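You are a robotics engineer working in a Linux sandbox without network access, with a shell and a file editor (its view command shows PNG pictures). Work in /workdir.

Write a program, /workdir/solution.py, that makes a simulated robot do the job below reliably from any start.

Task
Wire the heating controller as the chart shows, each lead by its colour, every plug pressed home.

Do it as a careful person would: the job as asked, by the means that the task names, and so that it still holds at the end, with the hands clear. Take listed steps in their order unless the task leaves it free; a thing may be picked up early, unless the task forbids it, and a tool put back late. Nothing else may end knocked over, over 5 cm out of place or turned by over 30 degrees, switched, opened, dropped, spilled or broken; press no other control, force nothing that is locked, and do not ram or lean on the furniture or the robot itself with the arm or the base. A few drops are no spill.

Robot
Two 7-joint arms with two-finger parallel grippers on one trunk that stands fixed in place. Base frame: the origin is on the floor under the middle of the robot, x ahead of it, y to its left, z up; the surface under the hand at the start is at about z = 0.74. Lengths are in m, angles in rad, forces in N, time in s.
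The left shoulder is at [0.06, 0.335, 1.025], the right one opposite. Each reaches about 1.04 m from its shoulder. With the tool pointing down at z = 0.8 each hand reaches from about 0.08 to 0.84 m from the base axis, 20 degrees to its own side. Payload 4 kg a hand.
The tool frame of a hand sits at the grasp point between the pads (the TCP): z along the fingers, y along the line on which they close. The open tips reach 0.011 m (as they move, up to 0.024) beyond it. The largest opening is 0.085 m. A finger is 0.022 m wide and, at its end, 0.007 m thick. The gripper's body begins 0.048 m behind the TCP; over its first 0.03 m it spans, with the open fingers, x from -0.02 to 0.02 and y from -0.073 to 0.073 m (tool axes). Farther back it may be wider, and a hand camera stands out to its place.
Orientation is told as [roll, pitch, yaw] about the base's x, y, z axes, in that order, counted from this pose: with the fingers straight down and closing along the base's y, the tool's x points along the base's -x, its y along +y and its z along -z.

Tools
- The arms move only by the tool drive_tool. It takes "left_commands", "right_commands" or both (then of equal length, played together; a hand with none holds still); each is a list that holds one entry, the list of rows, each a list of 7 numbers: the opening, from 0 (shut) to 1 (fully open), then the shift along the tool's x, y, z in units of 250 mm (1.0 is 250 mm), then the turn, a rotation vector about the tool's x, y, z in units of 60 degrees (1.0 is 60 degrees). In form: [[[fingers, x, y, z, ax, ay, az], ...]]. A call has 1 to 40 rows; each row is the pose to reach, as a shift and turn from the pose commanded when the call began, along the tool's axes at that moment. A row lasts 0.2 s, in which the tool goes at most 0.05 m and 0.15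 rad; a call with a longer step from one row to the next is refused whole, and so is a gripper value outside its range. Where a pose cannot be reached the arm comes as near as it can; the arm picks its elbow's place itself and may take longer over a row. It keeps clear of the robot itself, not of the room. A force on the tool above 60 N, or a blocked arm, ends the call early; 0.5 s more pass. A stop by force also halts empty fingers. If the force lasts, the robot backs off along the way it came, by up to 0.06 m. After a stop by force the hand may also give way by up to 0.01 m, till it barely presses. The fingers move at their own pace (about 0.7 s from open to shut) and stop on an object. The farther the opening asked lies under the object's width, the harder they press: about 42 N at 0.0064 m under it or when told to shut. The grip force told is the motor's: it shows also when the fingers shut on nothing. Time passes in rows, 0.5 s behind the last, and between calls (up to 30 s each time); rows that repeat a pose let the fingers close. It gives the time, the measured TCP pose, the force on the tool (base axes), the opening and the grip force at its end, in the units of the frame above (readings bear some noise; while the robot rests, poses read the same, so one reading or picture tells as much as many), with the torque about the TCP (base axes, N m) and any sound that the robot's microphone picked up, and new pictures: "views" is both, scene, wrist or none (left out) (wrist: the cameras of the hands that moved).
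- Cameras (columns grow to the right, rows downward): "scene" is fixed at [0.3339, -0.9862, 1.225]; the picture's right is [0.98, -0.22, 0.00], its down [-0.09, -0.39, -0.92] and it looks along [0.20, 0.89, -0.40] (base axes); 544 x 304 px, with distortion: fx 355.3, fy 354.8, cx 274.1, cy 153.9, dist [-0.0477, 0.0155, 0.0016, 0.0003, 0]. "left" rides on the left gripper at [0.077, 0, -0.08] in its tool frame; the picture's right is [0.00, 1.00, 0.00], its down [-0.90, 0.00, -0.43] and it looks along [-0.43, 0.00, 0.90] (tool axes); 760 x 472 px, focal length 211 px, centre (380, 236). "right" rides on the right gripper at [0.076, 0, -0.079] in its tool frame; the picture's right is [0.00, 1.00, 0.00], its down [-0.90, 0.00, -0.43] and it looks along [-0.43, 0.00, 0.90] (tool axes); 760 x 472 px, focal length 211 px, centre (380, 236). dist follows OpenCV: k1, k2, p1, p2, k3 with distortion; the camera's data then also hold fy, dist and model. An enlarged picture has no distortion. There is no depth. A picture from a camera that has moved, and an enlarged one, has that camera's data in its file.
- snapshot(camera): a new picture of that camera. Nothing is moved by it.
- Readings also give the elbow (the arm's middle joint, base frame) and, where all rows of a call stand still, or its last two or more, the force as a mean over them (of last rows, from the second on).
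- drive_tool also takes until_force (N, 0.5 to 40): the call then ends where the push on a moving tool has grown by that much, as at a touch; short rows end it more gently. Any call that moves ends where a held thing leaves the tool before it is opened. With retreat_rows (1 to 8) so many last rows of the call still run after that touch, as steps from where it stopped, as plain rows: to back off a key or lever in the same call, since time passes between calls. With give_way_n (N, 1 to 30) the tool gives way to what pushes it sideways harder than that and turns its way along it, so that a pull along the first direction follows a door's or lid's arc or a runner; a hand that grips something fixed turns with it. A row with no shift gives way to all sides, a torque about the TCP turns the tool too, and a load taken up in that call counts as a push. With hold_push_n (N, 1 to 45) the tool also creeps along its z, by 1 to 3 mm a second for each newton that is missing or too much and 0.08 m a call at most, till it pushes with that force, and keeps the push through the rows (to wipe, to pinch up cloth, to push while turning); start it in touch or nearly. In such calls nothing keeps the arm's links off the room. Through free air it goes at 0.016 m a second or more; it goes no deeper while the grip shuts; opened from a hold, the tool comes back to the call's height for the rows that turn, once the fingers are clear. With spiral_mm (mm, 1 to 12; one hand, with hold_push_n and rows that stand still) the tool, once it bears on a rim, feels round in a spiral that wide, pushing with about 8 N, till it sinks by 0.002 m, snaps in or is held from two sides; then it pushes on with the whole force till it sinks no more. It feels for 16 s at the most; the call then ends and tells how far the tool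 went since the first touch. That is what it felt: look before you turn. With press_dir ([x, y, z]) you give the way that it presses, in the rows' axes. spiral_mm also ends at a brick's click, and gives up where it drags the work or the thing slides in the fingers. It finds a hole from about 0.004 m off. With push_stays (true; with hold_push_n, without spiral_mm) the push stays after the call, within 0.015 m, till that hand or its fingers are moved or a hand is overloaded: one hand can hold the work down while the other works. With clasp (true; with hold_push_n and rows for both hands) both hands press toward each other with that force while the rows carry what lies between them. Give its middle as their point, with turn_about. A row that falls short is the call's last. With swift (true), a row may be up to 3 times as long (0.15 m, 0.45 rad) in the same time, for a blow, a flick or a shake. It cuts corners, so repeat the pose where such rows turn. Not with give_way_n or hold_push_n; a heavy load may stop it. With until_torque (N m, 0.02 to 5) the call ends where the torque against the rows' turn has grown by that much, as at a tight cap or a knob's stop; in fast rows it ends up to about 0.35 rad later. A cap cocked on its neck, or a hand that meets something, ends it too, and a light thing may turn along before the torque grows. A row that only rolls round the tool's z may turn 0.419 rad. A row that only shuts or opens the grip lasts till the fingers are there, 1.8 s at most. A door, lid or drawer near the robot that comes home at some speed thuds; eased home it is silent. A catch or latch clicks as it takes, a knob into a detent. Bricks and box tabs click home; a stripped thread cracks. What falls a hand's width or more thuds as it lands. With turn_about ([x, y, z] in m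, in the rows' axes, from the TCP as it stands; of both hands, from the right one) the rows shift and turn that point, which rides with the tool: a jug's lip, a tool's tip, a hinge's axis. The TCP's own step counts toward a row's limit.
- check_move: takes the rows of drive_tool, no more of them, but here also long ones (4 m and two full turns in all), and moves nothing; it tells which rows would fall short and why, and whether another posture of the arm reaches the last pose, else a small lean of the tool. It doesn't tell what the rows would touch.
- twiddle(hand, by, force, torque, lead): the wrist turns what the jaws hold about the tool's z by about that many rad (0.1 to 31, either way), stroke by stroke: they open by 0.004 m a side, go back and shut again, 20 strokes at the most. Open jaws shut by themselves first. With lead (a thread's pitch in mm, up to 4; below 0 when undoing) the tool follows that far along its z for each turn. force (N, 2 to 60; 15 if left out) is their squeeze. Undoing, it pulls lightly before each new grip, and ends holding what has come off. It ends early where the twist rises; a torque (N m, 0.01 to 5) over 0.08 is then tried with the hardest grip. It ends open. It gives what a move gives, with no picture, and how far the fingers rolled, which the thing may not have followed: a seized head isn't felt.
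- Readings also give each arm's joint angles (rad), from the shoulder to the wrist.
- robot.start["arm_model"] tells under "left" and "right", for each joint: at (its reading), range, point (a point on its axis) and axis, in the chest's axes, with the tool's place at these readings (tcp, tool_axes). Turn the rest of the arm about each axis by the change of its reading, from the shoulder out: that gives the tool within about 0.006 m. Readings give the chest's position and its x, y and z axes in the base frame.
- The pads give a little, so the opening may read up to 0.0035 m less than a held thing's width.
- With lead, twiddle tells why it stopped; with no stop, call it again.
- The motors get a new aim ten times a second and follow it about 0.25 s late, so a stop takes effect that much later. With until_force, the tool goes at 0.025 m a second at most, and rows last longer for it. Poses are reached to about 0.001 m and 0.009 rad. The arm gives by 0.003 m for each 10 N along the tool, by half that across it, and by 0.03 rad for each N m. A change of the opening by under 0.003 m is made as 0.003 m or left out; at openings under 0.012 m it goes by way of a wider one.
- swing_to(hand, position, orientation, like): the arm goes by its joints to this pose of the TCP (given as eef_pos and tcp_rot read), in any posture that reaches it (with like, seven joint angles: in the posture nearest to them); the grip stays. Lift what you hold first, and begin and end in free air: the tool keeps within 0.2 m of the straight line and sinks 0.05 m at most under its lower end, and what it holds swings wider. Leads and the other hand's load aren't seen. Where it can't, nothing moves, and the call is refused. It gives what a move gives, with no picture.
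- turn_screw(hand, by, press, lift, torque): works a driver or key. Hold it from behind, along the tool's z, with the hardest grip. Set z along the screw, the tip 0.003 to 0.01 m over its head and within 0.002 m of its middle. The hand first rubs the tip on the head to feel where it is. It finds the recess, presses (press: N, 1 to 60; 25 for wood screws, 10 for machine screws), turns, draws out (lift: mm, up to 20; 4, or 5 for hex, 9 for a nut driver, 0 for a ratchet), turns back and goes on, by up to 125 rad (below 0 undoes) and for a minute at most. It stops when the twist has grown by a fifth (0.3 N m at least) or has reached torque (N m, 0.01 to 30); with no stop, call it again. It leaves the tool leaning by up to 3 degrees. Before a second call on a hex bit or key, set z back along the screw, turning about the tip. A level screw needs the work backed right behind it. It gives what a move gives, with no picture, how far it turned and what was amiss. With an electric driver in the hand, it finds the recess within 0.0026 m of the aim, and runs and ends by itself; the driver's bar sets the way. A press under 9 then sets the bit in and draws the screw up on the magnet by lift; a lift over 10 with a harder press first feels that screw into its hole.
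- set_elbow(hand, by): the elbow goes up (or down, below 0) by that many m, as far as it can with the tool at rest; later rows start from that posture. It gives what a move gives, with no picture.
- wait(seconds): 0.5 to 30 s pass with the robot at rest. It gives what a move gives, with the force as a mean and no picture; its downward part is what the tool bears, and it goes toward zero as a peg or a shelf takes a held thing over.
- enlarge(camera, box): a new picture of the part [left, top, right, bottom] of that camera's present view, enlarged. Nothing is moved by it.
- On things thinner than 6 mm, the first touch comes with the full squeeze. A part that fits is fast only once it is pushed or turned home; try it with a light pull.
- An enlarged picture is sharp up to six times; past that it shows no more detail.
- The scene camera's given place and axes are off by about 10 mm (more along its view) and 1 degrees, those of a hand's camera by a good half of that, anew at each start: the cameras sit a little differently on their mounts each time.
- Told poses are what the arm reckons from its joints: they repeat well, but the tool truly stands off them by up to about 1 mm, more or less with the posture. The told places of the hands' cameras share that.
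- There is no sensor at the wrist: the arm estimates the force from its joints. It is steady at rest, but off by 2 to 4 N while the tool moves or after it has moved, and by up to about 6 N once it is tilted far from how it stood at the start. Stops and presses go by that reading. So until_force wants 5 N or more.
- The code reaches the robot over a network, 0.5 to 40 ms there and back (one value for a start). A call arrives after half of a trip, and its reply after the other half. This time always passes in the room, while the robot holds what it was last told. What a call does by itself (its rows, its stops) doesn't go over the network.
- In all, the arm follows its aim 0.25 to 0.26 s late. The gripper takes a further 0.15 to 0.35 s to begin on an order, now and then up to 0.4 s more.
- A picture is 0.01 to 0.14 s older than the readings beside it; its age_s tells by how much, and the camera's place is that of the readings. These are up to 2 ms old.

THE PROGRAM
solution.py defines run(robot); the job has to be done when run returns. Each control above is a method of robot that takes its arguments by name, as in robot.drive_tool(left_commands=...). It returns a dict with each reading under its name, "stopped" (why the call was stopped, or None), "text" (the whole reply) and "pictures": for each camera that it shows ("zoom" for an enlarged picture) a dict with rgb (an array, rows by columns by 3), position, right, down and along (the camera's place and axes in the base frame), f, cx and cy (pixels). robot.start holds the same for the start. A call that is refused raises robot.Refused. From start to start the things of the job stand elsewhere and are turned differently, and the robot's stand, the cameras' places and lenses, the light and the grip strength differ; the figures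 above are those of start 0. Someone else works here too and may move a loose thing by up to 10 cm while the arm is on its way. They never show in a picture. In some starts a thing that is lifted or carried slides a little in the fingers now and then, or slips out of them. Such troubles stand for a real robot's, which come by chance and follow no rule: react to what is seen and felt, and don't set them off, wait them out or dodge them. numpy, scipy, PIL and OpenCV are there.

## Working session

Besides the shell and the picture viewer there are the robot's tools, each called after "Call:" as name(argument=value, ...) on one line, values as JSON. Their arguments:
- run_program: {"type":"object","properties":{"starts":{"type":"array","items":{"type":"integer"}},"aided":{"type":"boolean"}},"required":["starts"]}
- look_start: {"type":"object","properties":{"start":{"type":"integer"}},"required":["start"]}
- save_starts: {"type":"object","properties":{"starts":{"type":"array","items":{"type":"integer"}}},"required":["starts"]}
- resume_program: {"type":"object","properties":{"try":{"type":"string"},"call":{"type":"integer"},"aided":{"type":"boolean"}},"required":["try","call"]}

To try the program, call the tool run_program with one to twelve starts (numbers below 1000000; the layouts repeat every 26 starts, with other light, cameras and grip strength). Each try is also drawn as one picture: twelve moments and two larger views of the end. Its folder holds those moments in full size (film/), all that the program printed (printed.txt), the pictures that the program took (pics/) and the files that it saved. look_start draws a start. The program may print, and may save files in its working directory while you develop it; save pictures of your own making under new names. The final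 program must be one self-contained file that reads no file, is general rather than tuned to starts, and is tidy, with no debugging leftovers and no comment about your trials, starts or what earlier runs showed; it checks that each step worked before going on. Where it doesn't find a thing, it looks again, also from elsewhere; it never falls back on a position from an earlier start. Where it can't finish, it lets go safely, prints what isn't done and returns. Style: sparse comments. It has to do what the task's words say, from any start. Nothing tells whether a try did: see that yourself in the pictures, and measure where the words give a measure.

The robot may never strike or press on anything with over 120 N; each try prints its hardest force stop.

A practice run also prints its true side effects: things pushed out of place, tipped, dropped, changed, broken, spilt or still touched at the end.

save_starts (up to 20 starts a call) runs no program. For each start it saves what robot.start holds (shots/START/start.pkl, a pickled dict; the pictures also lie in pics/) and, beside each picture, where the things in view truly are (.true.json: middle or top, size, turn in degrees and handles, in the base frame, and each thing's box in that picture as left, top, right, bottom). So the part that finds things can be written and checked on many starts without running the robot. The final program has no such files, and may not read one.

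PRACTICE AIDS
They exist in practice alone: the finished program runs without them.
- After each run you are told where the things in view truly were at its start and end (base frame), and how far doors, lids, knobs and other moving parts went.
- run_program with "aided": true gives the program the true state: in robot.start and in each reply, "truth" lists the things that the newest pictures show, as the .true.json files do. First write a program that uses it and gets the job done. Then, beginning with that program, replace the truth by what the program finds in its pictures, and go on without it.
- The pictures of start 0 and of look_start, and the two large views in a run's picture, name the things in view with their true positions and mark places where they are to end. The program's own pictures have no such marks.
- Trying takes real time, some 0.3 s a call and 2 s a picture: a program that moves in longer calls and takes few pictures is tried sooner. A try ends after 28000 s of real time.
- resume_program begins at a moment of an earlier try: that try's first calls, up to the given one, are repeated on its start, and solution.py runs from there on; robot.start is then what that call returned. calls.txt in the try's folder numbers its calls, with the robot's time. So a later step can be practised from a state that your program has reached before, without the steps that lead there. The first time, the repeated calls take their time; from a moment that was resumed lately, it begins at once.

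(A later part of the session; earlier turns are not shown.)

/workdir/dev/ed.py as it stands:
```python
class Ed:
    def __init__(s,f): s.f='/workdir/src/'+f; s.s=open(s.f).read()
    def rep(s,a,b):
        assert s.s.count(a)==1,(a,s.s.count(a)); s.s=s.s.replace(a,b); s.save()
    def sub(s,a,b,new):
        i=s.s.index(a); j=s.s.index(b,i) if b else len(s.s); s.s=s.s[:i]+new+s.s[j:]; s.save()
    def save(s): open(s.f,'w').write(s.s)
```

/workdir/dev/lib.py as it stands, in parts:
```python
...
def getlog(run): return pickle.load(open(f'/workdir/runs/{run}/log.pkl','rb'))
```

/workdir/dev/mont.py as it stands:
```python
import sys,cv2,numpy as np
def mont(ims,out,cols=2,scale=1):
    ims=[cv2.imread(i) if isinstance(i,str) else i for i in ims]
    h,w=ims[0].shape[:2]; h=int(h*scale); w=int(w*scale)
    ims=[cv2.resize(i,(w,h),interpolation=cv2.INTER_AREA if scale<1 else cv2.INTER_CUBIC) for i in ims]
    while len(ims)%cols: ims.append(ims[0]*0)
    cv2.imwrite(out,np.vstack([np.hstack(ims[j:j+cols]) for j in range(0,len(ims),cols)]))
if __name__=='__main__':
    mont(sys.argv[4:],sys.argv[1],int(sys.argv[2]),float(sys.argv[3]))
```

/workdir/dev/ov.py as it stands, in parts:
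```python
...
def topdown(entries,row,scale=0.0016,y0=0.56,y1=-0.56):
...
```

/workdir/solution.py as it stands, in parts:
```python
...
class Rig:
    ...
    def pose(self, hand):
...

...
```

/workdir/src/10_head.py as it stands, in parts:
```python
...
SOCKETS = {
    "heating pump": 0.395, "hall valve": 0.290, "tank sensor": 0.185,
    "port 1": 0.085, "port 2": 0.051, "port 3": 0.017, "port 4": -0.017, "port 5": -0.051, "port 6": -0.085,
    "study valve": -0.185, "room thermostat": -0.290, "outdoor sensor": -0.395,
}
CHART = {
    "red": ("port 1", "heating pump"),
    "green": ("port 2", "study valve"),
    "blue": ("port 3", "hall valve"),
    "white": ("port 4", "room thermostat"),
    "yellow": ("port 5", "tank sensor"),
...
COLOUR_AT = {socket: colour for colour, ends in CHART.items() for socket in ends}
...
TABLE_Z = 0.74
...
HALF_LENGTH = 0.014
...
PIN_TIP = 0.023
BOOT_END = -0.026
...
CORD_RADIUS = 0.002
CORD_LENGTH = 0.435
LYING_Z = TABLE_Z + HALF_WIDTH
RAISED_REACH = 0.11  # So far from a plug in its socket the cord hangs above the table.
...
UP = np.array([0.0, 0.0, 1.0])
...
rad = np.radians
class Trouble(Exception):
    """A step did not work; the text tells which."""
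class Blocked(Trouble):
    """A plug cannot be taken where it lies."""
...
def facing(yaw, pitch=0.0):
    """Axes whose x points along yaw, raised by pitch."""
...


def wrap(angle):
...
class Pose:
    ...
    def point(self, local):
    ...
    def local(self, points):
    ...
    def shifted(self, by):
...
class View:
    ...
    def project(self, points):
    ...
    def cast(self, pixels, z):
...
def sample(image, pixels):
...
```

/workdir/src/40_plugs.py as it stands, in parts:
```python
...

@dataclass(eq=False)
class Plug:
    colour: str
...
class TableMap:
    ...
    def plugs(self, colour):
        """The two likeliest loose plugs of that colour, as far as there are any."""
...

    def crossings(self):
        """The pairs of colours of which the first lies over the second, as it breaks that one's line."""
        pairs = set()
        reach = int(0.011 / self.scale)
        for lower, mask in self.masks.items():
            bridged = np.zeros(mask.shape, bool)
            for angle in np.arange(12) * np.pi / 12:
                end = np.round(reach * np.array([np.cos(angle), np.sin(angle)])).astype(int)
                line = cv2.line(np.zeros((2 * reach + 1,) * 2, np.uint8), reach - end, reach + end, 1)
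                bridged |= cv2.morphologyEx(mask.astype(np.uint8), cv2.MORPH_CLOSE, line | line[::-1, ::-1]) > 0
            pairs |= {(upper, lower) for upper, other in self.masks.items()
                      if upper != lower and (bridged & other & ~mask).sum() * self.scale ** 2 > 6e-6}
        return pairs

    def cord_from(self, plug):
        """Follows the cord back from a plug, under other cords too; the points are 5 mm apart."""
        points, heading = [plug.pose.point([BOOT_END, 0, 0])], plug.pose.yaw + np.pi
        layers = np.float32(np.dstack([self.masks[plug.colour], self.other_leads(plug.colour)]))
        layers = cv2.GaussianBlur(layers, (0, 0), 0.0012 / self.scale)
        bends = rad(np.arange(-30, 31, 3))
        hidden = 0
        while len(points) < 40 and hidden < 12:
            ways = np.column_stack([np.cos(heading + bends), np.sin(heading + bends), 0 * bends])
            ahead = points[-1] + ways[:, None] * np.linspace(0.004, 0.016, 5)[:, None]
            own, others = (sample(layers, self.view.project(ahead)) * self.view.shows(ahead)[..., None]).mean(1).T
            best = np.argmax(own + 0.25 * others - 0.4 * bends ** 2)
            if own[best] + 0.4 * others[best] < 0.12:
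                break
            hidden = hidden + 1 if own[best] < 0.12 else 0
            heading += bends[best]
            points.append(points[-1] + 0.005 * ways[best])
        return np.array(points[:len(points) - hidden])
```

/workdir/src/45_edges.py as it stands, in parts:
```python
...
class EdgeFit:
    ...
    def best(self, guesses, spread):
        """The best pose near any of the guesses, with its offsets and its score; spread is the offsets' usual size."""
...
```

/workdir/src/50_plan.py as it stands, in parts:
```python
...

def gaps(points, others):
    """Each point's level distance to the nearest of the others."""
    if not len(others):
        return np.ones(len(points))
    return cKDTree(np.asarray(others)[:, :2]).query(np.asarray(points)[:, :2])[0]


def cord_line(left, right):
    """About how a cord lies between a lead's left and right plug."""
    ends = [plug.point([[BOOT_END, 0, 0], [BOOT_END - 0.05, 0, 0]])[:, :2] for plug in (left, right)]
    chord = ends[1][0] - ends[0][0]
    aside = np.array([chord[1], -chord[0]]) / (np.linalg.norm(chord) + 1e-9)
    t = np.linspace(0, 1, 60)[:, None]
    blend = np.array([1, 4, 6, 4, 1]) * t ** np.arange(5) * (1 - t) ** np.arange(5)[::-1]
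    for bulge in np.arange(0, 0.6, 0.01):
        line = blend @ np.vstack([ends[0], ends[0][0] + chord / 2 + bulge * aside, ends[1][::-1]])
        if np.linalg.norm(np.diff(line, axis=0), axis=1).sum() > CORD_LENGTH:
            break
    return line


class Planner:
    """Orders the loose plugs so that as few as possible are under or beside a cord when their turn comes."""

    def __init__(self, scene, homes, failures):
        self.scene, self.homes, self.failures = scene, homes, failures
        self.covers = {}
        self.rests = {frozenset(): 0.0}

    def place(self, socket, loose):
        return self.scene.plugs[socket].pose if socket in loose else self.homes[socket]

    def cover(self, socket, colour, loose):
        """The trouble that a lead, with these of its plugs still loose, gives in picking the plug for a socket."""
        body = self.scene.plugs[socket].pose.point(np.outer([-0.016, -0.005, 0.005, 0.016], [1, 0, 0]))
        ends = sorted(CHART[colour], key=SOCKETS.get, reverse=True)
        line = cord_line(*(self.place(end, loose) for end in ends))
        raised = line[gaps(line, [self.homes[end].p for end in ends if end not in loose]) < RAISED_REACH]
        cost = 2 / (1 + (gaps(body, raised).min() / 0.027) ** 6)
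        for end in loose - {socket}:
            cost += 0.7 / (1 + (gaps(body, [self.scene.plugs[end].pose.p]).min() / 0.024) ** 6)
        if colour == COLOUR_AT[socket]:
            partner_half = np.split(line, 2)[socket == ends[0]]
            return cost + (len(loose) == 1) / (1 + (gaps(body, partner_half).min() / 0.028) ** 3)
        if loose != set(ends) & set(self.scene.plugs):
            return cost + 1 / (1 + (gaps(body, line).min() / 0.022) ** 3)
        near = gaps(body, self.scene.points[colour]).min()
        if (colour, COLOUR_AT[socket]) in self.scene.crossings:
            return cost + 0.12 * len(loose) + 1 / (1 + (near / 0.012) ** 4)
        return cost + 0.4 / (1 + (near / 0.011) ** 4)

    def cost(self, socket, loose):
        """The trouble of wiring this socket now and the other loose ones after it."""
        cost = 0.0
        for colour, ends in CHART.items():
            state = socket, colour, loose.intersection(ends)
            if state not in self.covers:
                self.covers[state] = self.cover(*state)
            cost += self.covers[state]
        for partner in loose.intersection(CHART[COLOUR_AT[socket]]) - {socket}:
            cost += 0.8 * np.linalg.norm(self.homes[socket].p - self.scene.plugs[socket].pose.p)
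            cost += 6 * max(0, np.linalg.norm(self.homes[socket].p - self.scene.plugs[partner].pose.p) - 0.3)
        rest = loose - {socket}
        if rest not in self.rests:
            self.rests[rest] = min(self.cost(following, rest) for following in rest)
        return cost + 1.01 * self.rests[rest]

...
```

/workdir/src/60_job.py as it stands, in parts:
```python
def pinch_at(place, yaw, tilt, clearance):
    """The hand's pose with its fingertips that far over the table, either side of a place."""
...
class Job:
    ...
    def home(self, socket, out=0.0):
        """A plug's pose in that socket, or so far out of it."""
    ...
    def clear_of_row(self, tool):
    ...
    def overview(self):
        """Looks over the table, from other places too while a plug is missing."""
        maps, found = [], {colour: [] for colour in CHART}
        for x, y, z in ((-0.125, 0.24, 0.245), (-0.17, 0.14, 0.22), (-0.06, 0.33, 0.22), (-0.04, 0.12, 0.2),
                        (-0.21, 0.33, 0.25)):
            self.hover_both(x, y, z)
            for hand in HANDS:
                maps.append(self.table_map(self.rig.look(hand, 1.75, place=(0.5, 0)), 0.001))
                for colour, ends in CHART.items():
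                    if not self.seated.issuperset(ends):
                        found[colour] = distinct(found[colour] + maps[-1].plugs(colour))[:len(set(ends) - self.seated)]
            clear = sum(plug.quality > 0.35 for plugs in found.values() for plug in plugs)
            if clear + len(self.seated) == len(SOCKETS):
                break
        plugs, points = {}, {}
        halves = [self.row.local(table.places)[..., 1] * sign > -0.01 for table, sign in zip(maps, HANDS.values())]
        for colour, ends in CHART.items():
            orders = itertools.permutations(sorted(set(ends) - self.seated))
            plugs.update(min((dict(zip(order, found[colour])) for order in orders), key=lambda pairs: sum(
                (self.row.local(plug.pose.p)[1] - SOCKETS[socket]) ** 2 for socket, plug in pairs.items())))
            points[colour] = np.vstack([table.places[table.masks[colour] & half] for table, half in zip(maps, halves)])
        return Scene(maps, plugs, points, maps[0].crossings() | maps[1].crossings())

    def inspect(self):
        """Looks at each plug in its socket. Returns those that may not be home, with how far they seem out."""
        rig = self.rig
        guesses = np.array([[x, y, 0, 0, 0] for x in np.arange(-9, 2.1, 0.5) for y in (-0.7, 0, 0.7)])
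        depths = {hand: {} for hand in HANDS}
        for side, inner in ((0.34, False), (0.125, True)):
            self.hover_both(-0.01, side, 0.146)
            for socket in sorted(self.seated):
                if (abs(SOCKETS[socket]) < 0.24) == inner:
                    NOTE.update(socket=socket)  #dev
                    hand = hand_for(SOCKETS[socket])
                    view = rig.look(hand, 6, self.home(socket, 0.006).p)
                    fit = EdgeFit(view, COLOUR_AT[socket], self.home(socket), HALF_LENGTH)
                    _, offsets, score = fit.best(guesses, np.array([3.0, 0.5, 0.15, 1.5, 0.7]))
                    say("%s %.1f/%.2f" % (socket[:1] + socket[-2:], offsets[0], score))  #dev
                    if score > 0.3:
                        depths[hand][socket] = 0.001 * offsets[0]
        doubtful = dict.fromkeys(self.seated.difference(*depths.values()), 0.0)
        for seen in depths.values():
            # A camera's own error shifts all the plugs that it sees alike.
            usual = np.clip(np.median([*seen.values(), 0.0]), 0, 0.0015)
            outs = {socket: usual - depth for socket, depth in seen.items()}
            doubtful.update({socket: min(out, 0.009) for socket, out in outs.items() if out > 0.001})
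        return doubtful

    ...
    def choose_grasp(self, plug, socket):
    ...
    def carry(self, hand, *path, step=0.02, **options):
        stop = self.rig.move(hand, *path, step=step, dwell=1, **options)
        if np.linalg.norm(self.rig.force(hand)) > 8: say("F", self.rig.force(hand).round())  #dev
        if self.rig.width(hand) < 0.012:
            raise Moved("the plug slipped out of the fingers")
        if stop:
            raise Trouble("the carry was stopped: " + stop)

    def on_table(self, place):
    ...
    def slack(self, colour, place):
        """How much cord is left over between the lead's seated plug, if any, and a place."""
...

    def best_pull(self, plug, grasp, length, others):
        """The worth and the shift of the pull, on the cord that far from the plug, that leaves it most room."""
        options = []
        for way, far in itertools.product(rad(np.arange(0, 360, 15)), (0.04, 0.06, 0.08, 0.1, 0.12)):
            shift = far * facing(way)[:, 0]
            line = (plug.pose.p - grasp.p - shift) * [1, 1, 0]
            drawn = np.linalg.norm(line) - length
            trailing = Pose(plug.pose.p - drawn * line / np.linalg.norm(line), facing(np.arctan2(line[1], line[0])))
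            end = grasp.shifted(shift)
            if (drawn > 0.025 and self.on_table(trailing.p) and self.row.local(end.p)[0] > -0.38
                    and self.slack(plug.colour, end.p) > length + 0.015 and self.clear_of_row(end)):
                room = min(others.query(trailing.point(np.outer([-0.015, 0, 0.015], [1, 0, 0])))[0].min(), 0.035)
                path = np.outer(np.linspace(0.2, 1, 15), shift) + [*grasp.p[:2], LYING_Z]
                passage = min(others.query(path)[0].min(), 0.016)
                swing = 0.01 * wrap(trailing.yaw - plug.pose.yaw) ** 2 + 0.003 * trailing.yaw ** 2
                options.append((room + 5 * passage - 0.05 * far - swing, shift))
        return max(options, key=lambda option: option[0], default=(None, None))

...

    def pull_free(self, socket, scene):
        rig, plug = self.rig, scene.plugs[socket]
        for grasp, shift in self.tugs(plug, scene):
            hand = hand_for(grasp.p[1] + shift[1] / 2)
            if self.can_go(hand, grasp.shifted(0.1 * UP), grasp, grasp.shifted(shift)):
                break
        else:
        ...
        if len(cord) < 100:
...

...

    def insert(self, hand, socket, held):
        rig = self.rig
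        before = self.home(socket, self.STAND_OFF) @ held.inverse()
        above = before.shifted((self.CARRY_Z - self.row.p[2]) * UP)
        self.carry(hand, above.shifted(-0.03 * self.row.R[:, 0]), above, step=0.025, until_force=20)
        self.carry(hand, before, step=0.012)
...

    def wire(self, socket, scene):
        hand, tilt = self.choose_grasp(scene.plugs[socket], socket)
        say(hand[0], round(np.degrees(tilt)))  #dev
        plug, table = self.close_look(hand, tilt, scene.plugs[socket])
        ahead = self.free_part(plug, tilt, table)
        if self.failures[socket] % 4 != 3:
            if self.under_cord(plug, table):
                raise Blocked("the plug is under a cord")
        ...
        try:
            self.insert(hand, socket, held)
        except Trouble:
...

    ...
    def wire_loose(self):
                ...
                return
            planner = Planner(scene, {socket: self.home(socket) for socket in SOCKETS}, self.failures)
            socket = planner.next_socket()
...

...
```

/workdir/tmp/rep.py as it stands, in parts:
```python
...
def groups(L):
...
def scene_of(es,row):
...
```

View /workdir/tmp/a.png

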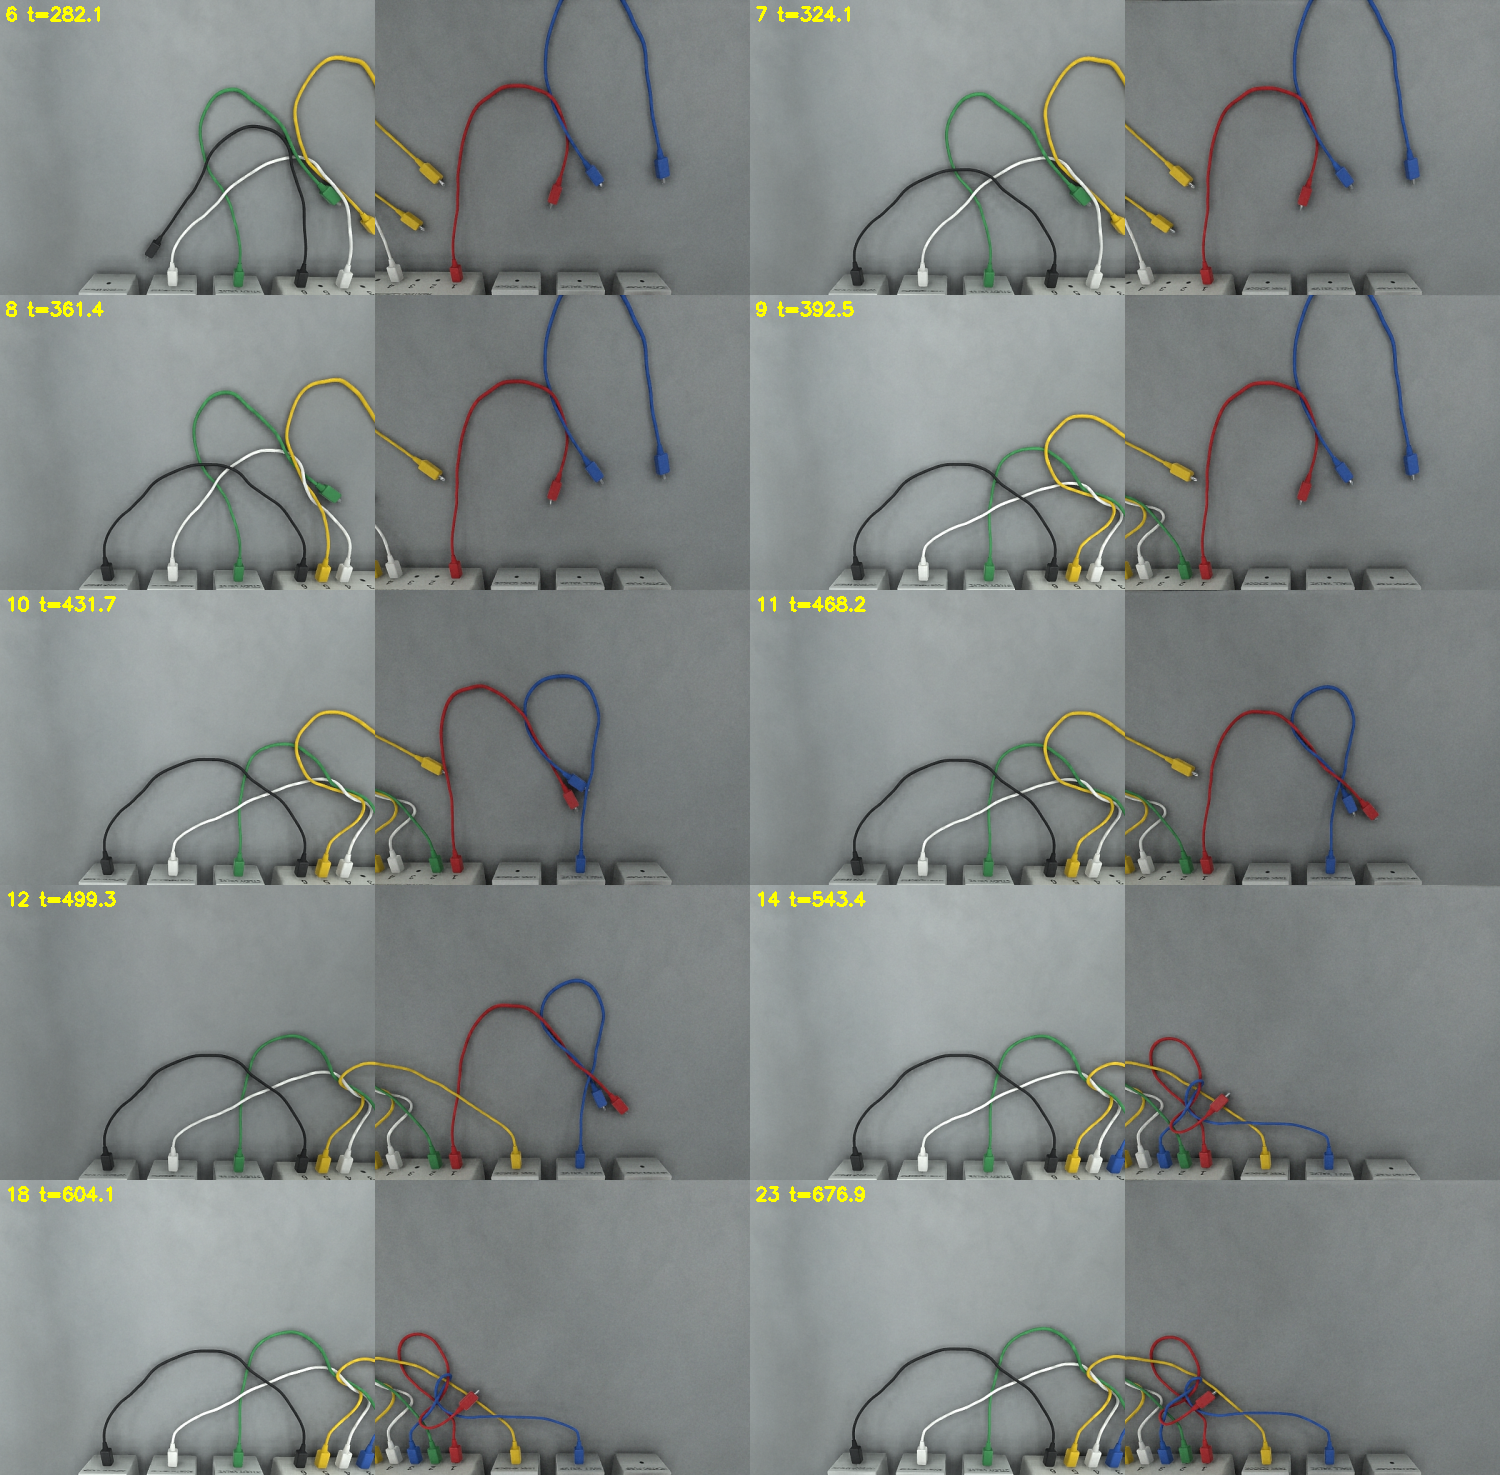

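```bash
cd /workdir && cat dev/lib.py dev/ov.py tmp/rep.py tmp/tug.py
```

```text
import sys,glob,pickle,json,cv2,numpy as np
sys.path.insert(0,'/workdir/dev')
from mont import mont
np.set_printoptions(precision=4,suppress=True,linewidth=200)
def load_src(g):
    for f in sorted(glob.glob('/workdir/src/*.py')):
        exec(compile(open(f).read(),f,'exec'),g)
NOTE={}; LOG=[]
def say(*a): pass
load_src(globals())
def unpack(e):
    if 'view' in e:
        png,p,R,f,m=e['view']; return View(cv2.imdecode(png,cv2.IMREAD_COLOR),Pose(p,R),f,m)
    p=dict(e['pic']); p['rgb']=cv2.imdecode(p['rgb'],cv2.IMREAD_COLOR)
    return View.of(p,e['mount'])
def bgr(v): return np.ascontiguousarray(v.rgb[...,::-1])
def getlog(run): return pickle.load(open(f'/workdir/runs/{run}/log.pkl','rb'))
import sys; sys.path.insert(0,'/workdir/dev')
from lib import *
def topdown(entries,row,scale=0.0016,y0=0.56,y1=-0.56):
    xs=np.arange(0.03,-0.37,-scale); ys=np.arange(y0,y1,-scale)
    P=row.point(np.dstack([*np.meshgrid(xs,ys,indexing='ij'),np.full((len(xs),len(ys)),0.7475-row.p[2])]))
    out=np.zeros(P.shape[:2]+(3,),np.uint8); best=np.full(P.shape[:2],9.0)
    for e in entries:
        v=unpack(e); d=np.abs(P[...,1]-v.camera.p[1]); ok=v.shows(P)&(d<best)
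        im=sample(bgr(v),v.project(P)).astype(np.float32); im*=130/np.median(im[v.shows(P)],0)
        out[ok]=im.clip(0,255)[ok]; best[ok]=d[ok]
    def px(p):
        l=row.local(p); return np.round(np.stack([(y0-l[...,1])/scale,(0.03-l[...,0])/scale],-1)).astype(np.int32)
    return out,px
def groups(L):
    ov=[e for e in L['log'] if e['by']=='overview']; out=[]
    for e in ov:
        if not out or e['note'].get('n',e['time'])!=out[-1][-1]['note'].get('n',out[-1][-1]['time']): out.append([])
        out[-1].append(e)
    return out
def sheet(L,g,k,det=True,**kw):
    row=Pose(*L['row']); im,px=topdown(g[:2],row,**kw)
    cv2.putText(im,'%d t=%.0f'%(k,g[0]['time']),(5,im.shape[0]-8),0,0.6,(255,255,255),2)
    sc=L.get('scenes',{}).get(g[0]['note'].get('n'))
    if sc and det:
        for s,(p,R,q) in sc['plugs'].items():
            P=Pose(p,R); cv2.arrowedLine(im,px(P.point([0,0,0])),px(P.point([0.035,0,0])),(255,0,255) if s!=sc.get('socket') else (0,255,255),1,tipLength=0.2)
    return im
if __name__=='__main__':
    L=getlog(sys.argv[1]); G=list(enumerate(groups(L)))
    if len(sys.argv)>2: G=eval('G['+sys.argv[2]+']') if ':' in sys.argv[2] else [G[int(i)] for i in sys.argv[2].split(',')]
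    kw={}
    if len(sys.argv)>3: kw=dict(y0=float(sys.argv[3]),y1=float(sys.argv[4]),scale=0.001)
    ims=[sheet(L,g,k,**kw) for k,g in G]
    cols=max(1,min(len(ims),round(1900/ims[0].shape[1]) if len(ims)>4 else round(1400/ims[0].shape[1])))
    mont(ims,'/workdir/tmp/a.png',cols,min(1,1900/cols/ims[0].shape[1]))
import sys,time; sys.path.insert(0,'dev')
from lib import *
import lib,ov; lib.NOTE={}
class FakeRig:
    def __init__(s,es): s.es=list(es); s.last={}
    def drive(s,*a,**k): pass
    def look(s,h,*a,**k):
        if s.es: e=s.es.pop(0); s.last[e['hand']]=e
        return unpack(s.last[h])
def groups(L):
    out=[]; prev=None
    for e in L['log']:
        if e['by']=='overview':
            if 'n' in e['note']: new=not out or e['note']['n']!=out[-1][-1]['note']['n']
            else: new=not out or (e['hand']=='left' and abs(Pose(*L['row']).local(e['tool'][0])[1]-0.24)<0.01)
            if new: out.append([])
            out[-1].append(e)
    return out
def scene_of(es,row):
    j=Job(FakeRig(es)); j.row=row; j.seated=set(es[0].get('note',{}).get('seated',()))
    return j,j.overview()
def draw(L,g,k,**kw):
    row=Pose(*L['row']); im,px=ov.topdown(g[:2],row,**kw); j,sc=scene_of(g,row)
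    for s,p in sc.plugs.items():
        P=p.pose; cv2.arrowedLine(im,px(P.point([0,0,0])),px(P.point([0.035,0,0])),(255,0,255),1,tipLength=0.2)
        cv2.putText(im,'%.0f'%(100*p.quality),px(P.point([0.04,0,0])),0,0.4,(255,255,0),1)
    cv2.putText(im,'%s t=%.0f'%(k,g[0]['time']),(5,im.shape[0]-8),0,0.6,(255,255,255),2)
    return im
if __name__=='__main__':
    ims=[]
    for a in sys.argv[1:]:
        run,t,y=a.split(':'); L=getlog(run); g=min(groups(L),key=lambda g:abs(g[0]['time']-float(t)))
        ims.append(draw(L,g,run,y0=float(y)+0.25,y1=float(y)-0.25,scale=0.001))
    mont(ims,'tmp/a.png',min(len(ims),3))
import sys; sys.path.insert(0,'tmp')
from rep import *
ims=[]
for a in sys.argv[1:]:
    run,t,sock=a.split(':'); L=getlog(run); g=min(groups(L),key=lambda g:abs(g[0]['time']-float(t))); row=Pose(*L['row'])
    j,sc=scene_of(g,row); s=[k for k in SOCKETS if k.replace(' ','').startswith(sock)][0]; p=sc.plugs[s]; y=row.local(p.pose.p)[1]
    im,px=ov.topdown(g[:2],row,y0=y+0.2,y1=y-0.2,scale=0.001)
    t0=time.time(); T=j.tugs(p,sc); print(len(T),time.time()-t0)
    table=min(sc.maps,key=lambda table:gaps([p.pose.p],[table.view.camera.p])[0])
    for q in table.cord_from(p): cv2.circle(im,px(q),1,(255,255,0),-1)
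    for spot,shift in T[:1]: cv2.arrowedLine(im,px(spot.p),px(spot.p+shift),(255,0,255),2)
    ims.append(im[:400,:400])
mont(ims,'tmp/a.png',min(4,len(ims)))
```

```bash
cd /workdir && cp -r src tmp/src_018 && cp solution.py tmp/solution_018.py && cat > tmp/e.py <<'E'
import sys; sys.path.insert(0,'dev')
from ed import Ed
p=Ed('40_plugs.py')
p.sub('    def crossings(self):','    def cord_from(self, plug):','')
p.rep("while len(points) < 40 and hidden < 12:","while len(points) < 50 and hidden < 12:")
p.s=p.s.rstrip('\n')+'''

    def leads_on(self, plug, cord):
        """The other leads that lie on a plug or its cord, each with how far behind the boot it first does so."""
        line = polyline([plug.pose.point([HALF_LENGTH - 0.003, 0, 0]), *cord], 0.001)
        aside = np.cross(np.gradient(line, axis=0), UP)
        own = sample(self.shares[plug.colour], self.view.project([line - 1.3 * aside, line, line + 1.3 * aside]))
        leads = {}
        for colour, mask in self.masks.items():
            hides = (own.max(0) < 0.5) & (sample(np.float32(mask), self.view.project(line)) > 0.5)
            if colour != plug.colour and hides.sum() > 1:
                first = np.argmax(hides)
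                leads[colour] = 0.001 * (first + np.argmin([*hides[first:], False]) + 3) - HALF_LENGTH + BOOT_END
        return leads


'''
p.save()
h=Ed('10_head.py')
h.rep('''@dataclass
class Pose:''','''def polyline(corners, step):
    """Points about a step apart on the line through these corners."""
    corners = np.asarray(corners)
    along = np.r_[0, np.cumsum(np.linalg.norm(np.diff(corners, axis=0), axis=1))]
    return np.column_stack([np.interp(np.arange(0, along[-1], step), along, values) for values in corners.T])


@dataclass
class Pose:''')
e=Ed('45_edges.py')
q=Ed('50_plan.py')
q.sub('@dataclass\nclass Scene','def gaps(','')
q.rep('''def cord_line(left, right):''','''def nearness(points, others, reach, sharpness=3):
    """From 1 where the two touch to 0 where they are much farther apart than reach."""
    return 1 / (1 + (gaps(points, others).min() / reach) ** sharpness)


class Scene:
    """What lies on the table: the loose plug meant for each socket, its cord, and the leads on top of that."""

    def __init__(self, maps, plugs, homes):
        self.plugs, self.homes = plugs, homes
        sides = [(table, table.row.local(table.places)[..., 1] * sign > -0.01) for table, sign in zip(maps, (1, -1))]
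        self.points = {colour: np.vstack([table.places[table.masks[colour] & side] for table, side in sides])
                       for colour in CHART}
        self.maps, self.cords, self.on_top, self.routes = {}, {}, {}, {}
        for socket, plug in plugs.items():
            table = self.maps[socket] = min(maps, key=lambda table: gaps([plug.pose.p], [table.view.camera.p])[0])
            self.cords[socket] = table.cord_from(plug)
            self.on_top[socket] = table.leads_on(plug, self.cords[socket])
            self.routes[socket] = polyline([plug.pose.p, homes[socket].point([-0.05, 0, 0]), homes[socket].p], 0.003)

    def snags(self, socket):
        """The leads on top that the plug would hook or drag along on the way to its socket."""
        return {colour: behind for colour, behind in self.on_top[socket].items()
                if behind < 0.035 or gaps(self.routes[socket], self.points[colour]).min() < 0.005}


def cord_line(left, right):''')
q.sub('class Planner:','    def cost(self','''class Planner:
    """Orders the loose plugs so that as few as possible are under or beside a cord when their turn comes."""

    def __init__(self, scene, failures):
        self.scene, self.homes, self.failures = scene, scene.homes, failures
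        self.covers = {}
        self.rests = {frozenset(): 0.0}

    def place(self, socket, loose):
        return self.scene.plugs[socket].pose if socket in loose else self.homes[socket]

    def cover(self, socket, colour, loose):
        """The trouble that a lead, with these of its plugs still loose, gives in wiring a socket."""
        scene = self.scene
        body = scene.plugs[socket].pose.point(np.outer([-0.016, -0.005, 0.005, 0.016], [1, 0, 0]))
        ends = sorted(CHART[colour], key=SOCKETS.get, reverse=True)
        line = cord_line(*(self.place(end, loose) for end in ends))
        raised = line[gaps(line, [self.homes[end].p for end in ends if end not in loose]) < RAISED_REACH]
        cost = 2 * nearness(body, raised, 0.027, 6)
        cost += sum(0.7 * nearness(body, [scene.plugs[end].pose.p], 0.024, 6) for end in loose - {socket})
        if colour == COLOUR_AT[socket]:
            return cost + (len(loose) == 1) * nearness(body, np.split(line, 2)[socket == ends[0]], 0.028)
        if loose != set(ends) & set(scene.plugs):
            cord = scene.cords[socket]
            hooked = nearness(cord[:36], line, 0.015) * nearness(scene.routes[socket], line, 0.012)
            return cost + max(nearness(np.vstack([body, cord[:5]]), line, 0.022), hooked)
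        if colour in scene.snags(socket):
            return cost + 1 + 0.2 * len(loose)
        if colour in scene.on_top[socket]:
            cost += 0.12 * len(loose)
        return cost + 0.4 * nearness(body, scene.points[colour], 0.011, 4)

''')
j=Ed('60_job.py')
j.sub("        plugs, points = {}, {}\n","    def inspect(self):",'''        plugs = {}
        for colour, ends in CHART.items():
            orders = itertools.permutations(sorted(set(ends) - self.seated))
            plugs.update(min((dict(zip(order, found[colour])) for order in orders), key=lambda pairs: sum(
                (self.row.local(plug.pose.p)[1] - SOCKETS[socket]) ** 2 for socket, plug in pairs.items())))
        return Scene(maps, plugs, {socket: self.home(socket) for socket in SOCKETS})

''')
j.rep("planner = Planner(scene, {socket: self.home(socket) for socket in SOCKETS}, self.failures)","planner = Planner(scene, self.failures)")
E
python tmp/e.py && cat > tmp/pins.py <<'E'
import sys; sys.path.insert(0,'tmp')
from rep import *
COL=dict(red=(0,0,255),green=(0,200,0),blue=(255,80,0),white=(255,255,255),yellow=(0,230,255),black=(0,0,0))
def pdraw(L,g,k,**kw):
    row=Pose(*L['row']); im,px=ov.topdown(g[:2],row,**kw); j,sc=scene_of(g,row)
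    for s,p in sc.plugs.items():
        c=sc.cords[s]
        for q in c[::2]: cv2.circle(im,px(q),0,(255,0,255),-1)
        cv2.circle(im,px(c[-1]),2,(255,0,255),-1)
        sn=sc.snags(s)
        for m,d in sc.on_top[s].items():
            q=p.pose.point([BOOT_END-d,0,0]) if d<0 else c[min(len(c)-1,int(d/0.005))]
            if m in sn: cv2.rectangle(im,px(q)-7,px(q)+7,COL[m],1)
            else: cv2.circle(im,px(q),7,COL[m],1)
        if sn: cv2.polylines(im,[px(sc.routes[s])],False,(255,255,0),1)
    cv2.putText(im,'%s t=%.0f'%(k,g[0]['time']),(5,im.shape[0]-8),0,0.6,(255,255,255),2)
    return im
if __name__=='__main__':
    ims=[]
    for a in sys.argv[1:]:
        run,idx=a.split(':'); L=getlog(run); G=groups(L)
        for i in idx.split(','): ims.append(pdraw(L,G[int(i)],run[4:]+' '+i,y0=0.47,y1=-0.47,scale=0.00125))
    mont(ims,'tmp/a.png',2)
E
python tmp/pins.py 016_start8:0,5 016_start11:0,6 016_start5:0,5 017_start17:0,8
```

```text
(no output)
```

View /workdir/tmp/a.png

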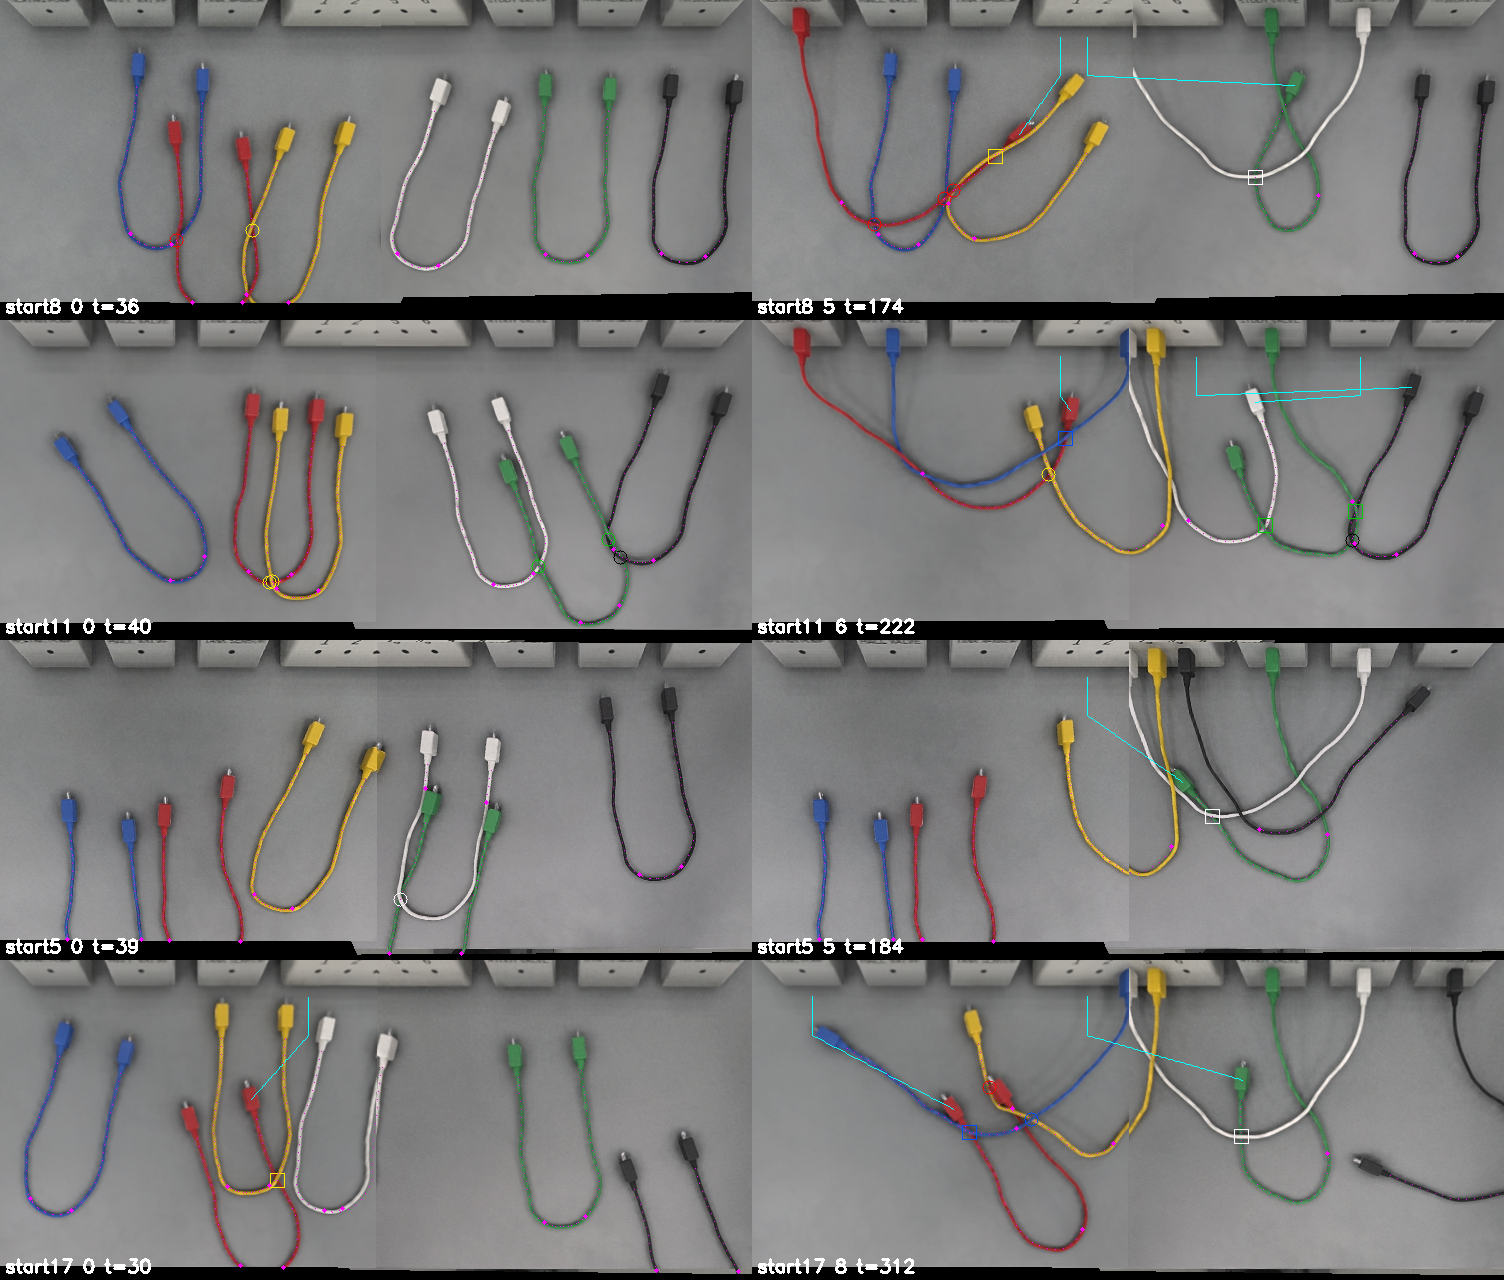

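```bash
cd /workdir && cat > tmp/e.py <<'E'
import sys; sys.path.insert(0,'dev')
from ed import Ed
q=Ed('50_plan.py')
q.rep('''    def snags(self, socket):
        """The leads on top that the plug would hook or drag along on the way to its socket."""
        return {colour: behind for colour, behind in self.on_top[socket].items()
                if behind < 0.035 or gaps(self.routes[socket], self.points[colour]).min() < 0.005}
''','''    def snags(self, socket, reach=0.12):
        """The leads on top, up to so far behind the plug, that it would hook or drag along on its way."""
        return {colour: behind for colour, behind in self.on_top[socket].items()
                if behind < (reach if gaps(self.routes[socket], self.points[colour]).min() < 0.005 else 0.035)}
''')
q.rep('''        if colour in scene.on_top[socket]:
            cost += 0.12 * len(loose)
''','''        if colour in scene.on_top[socket]:
            cost += 0.12 * len(loose) + 0.5 * (colour in scene.snags(socket, CORD_LENGTH))
''')
q.rep('''            hooked = nearness(cord[:36], line, 0.015) * nearness(scene.routes[socket], line, 0.012)
''','''            hooked = (nearness(cord[:24], line, 0.015) + nearness(cord[:40], line, 0.015)) / 2
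            hooked *= nearness(scene.routes[socket], line, 0.012)
''')
j=Ed('60_job.py')
j.sub("    def best_pull(self","    def pull_free(self",'''    def best_pull(self, plug, grasp, length, others, snags):
        """The worth and the shift of the pull, on the cord that far from the plug, that frees it best."""
        options = []
        for way, far in itertools.product(rad(np.arange(0, 360, 15)), (0.04, 0.06, 0.08, 0.1, 0.12, 0.15, 0.18)):
            shift = far * facing(way)[:, 0]
            end = grasp.shifted(shift)
            line = (plug.pose.p - end.p) * [1, 1, 0]
            drawn = np.linalg.norm(line) - length
            if drawn < 0.025:
                continue
            trailing = Pose(plug.pose.p - drawn * line / np.linalg.norm(line), facing(np.arctan2(line[1], line[0])))
            if (self.on_table(trailing.p) and self.row.local(end.p)[0] > -0.38
                    and self.slack(plug.colour, end.p) > length + 0.015 and self.clear_of_row(end)):
                room = min(others.query(trailing.point(np.outer([-0.015, 0, 0.015], [1, 0, 0])))[0].min(), 0.035)
                path = np.outer(np.linspace(0.2, 1, 20), shift) + [*grasp.p[:2], LYING_Z]
                passage = min(others.query(path)[0].min(), 0.016)
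                swing = 0.01 * wrap(trailing.yaw - plug.pose.yaw) ** 2 + 0.003 * trailing.yaw ** 2
                behind = np.arange(0, length + PIN_TIP, 0.004)
                caught = snags.query(trailing.point(np.outer(PIN_TIP - behind, [1, 0, 0])))[0] < 0.005
                rest = 0.03 * caught.any() + 0.4 * behind[caught].max(initial=0)
                options.append((room + 5 * passage - 0.05 * far - swing - rest, shift))
        return max(options, key=lambda option: option[0], default=(None, None))

    def tugs(self, socket, scene):
        """The ways to draw a plug into the open by its cord, the best first: the hand's pose and its shift."""
        plug, cord, view = scene.plugs[socket], scene.cords[socket], scene.maps[socket].view
        own = scene.points[plug.colour]
        own = own[gaps(own, np.vstack([cord, plug.pose.point(np.outer([-0.015, 0, 0.015], [1, 0, 0]))])) > 0.012]
        others = cKDTree(np.vstack([np.zeros(3), *{**scene.points, plug.colour: own}.values()]))
        behind = scene.snags(socket)
        snags = cKDTree(np.vstack([np.zeros(3), *(scene.points[colour] for colour in behind)]))
        options = []
        for index in range(3 + int(max([0, *behind.values()]) / 0.005), len(cord) - 2):
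            along = cord[index - 1] - cord[index + 1]
            along *= 1 if along[0] > -0.002 else -1
            place = view.cast(view.project(cord[index]), TABLE_Z + CORD_RADIUS)
            grasp = pinch_at(place, np.arctan2(along[1], along[0]), 0, 0.0005)
            worth, shift = self.best_pull(plug, grasp, 0.005 * index - BOOT_END, others, snags)
            if shift is not None and self.clear_of_row(grasp):
                room = others.query(cord[index - 2:index + 3])[0].min()
                worth += 8 * min(room, 0.015) + min(room, 0.022) - 0.0007 * index
                worth -= np.clip(0.12 - 4 * gaps(self.vain_tugs, [place]), 0, None).sum() if self.vain_tugs else 0
                options.append((worth, grasp, shift))
        return [option[1:] for option in sorted(options, key=lambda option: -option[0])]

''')
j.rep("in self.tugs(plug, scene):","in self.tugs(socket, scene):")
j.rep('''    def insert(self, hand, socket, held):
''','''    def insert(self, hand, socket, held, pull):
        """Carries the plug to its socket, pulling on the cords no harder than that, and presses it in."""
''')
j.rep("step=0.025, until_force=20)","step=0.025, until_force=pull)")
j.rep('''raise Trouble("the carry was stopped: " + stop)''','''raise Blocked("the plug was held back on its way")''')
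j.rep('''        hand, tilt = self.choose_grasp(scene.plugs[socket], socket)
''','''        """Takes a loose plug to its socket. Where freeing it has not helped, it is tried as it lies."""
        as_it_lies = self.failures[socket] % 4 == 3
        if scene.snags(socket) and not as_it_lies:
            say(scene.snags(socket))  #dev
            raise Blocked("its cord runs under another lead")
        hand, tilt = self.choose_grasp(scene.plugs[socket], socket)
''')
j.rep("        if self.failures[socket] % 4 != 3:\n","        if not as_it_lies:\n")
j.rep("self.insert(hand, socket, held)","self.insert(hand, socket, held, 16 if as_it_lies else 8)")
E
python tmp/e.py && sed -i 's/j.tugs(p,sc)/j.tugs(s,sc)/' tmp/tug.py && python tmp/tug.py 016_start8:174:port2 016_start8:174:port1 016_start11:222:port1 016_start5:184:port2 017_start17:312:port2 017_start17:312:heat 017_start17:30:port1 017_start19:421:port1
```

```text
11 0.27750205993652344Traceback (most recent call last):
  File "/workdir/tmp/tug.py", line 9, in <module>
    table=min(sc.maps,key=lambda table:gaps([p.pose.p],[table.view.camera.p])[0])
  File "/workdir/tmp/tug.py", line 9, in <lambda>
    table=min(sc.maps,key=lambda table:gaps([p.pose.p],[table.view.camera.p])[0])
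                                                        ^^^^^^^^^^
AttributeError: 'str' object has no attribute 'view'
```

View /workdir/tmp/a.png

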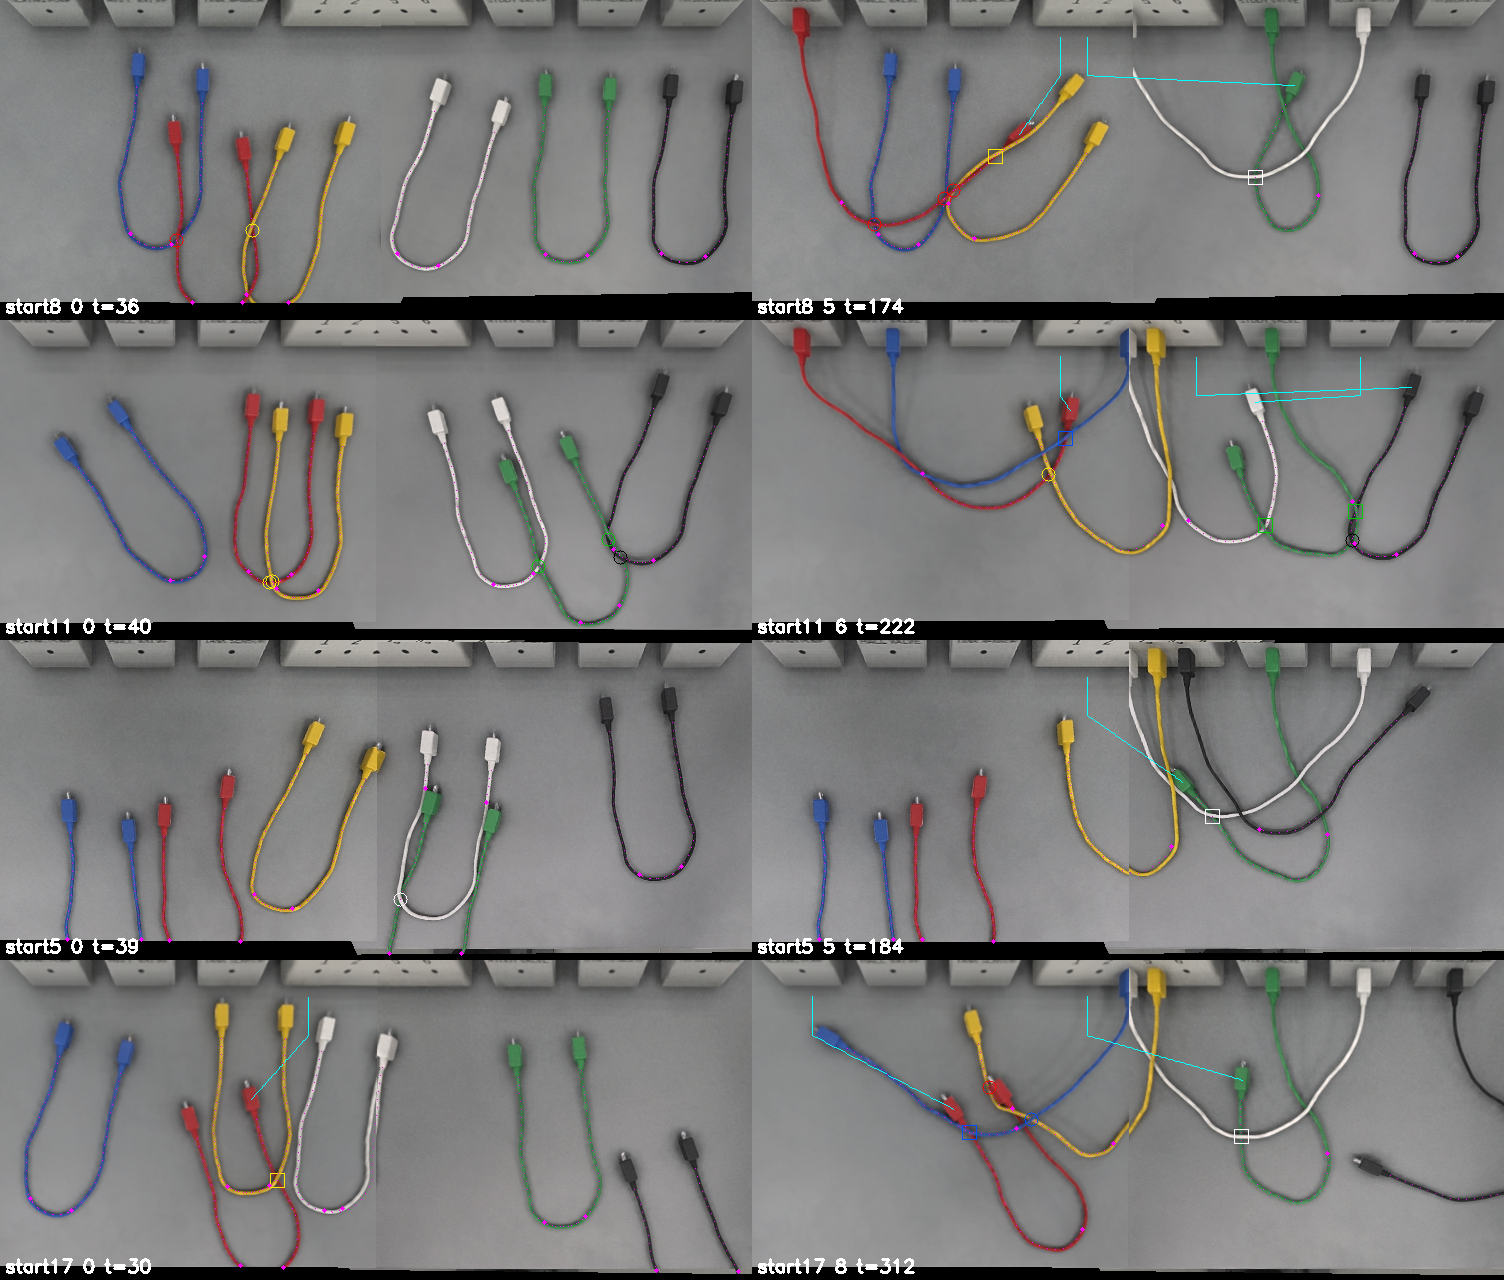

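```bash
cd /workdir && sed -i '/table=min(sc.maps/d; s/table.cord_from(p)/sc.cords[s]/; s/print(len(T),time.time()-t0)/print(len(T),round(time.time()-t0,1),sc.snags(s))/' tmp/tug.py && python tmp/tug.py 016_start8:174:port2 016_start8:174:port1 016_start11:222:port1 016_start5:184:port2 017_start17:312:port2 017_start17:312:heat 017_start17:30:port1 017_start19:421:port1
```

```text
11 0.3 {'white': np.float64(0.101)}
42 0.8 {'yellow': np.float64(0.018000000000000006)}
43 0.7 {'blue': np.float64(0.010000000000000005)}
38 0.7 {'white': np.float64(0.032000000000000015)}
21 0.5 {'white': np.float64(0.048)}
43 1.1 {'blue': np.float64(0.011000000000000006)}
20 0.4 {'yellow': np.float64(0.083)}
45 1.0 {'blue': np.float64(3.469446951953614e-18)}
```

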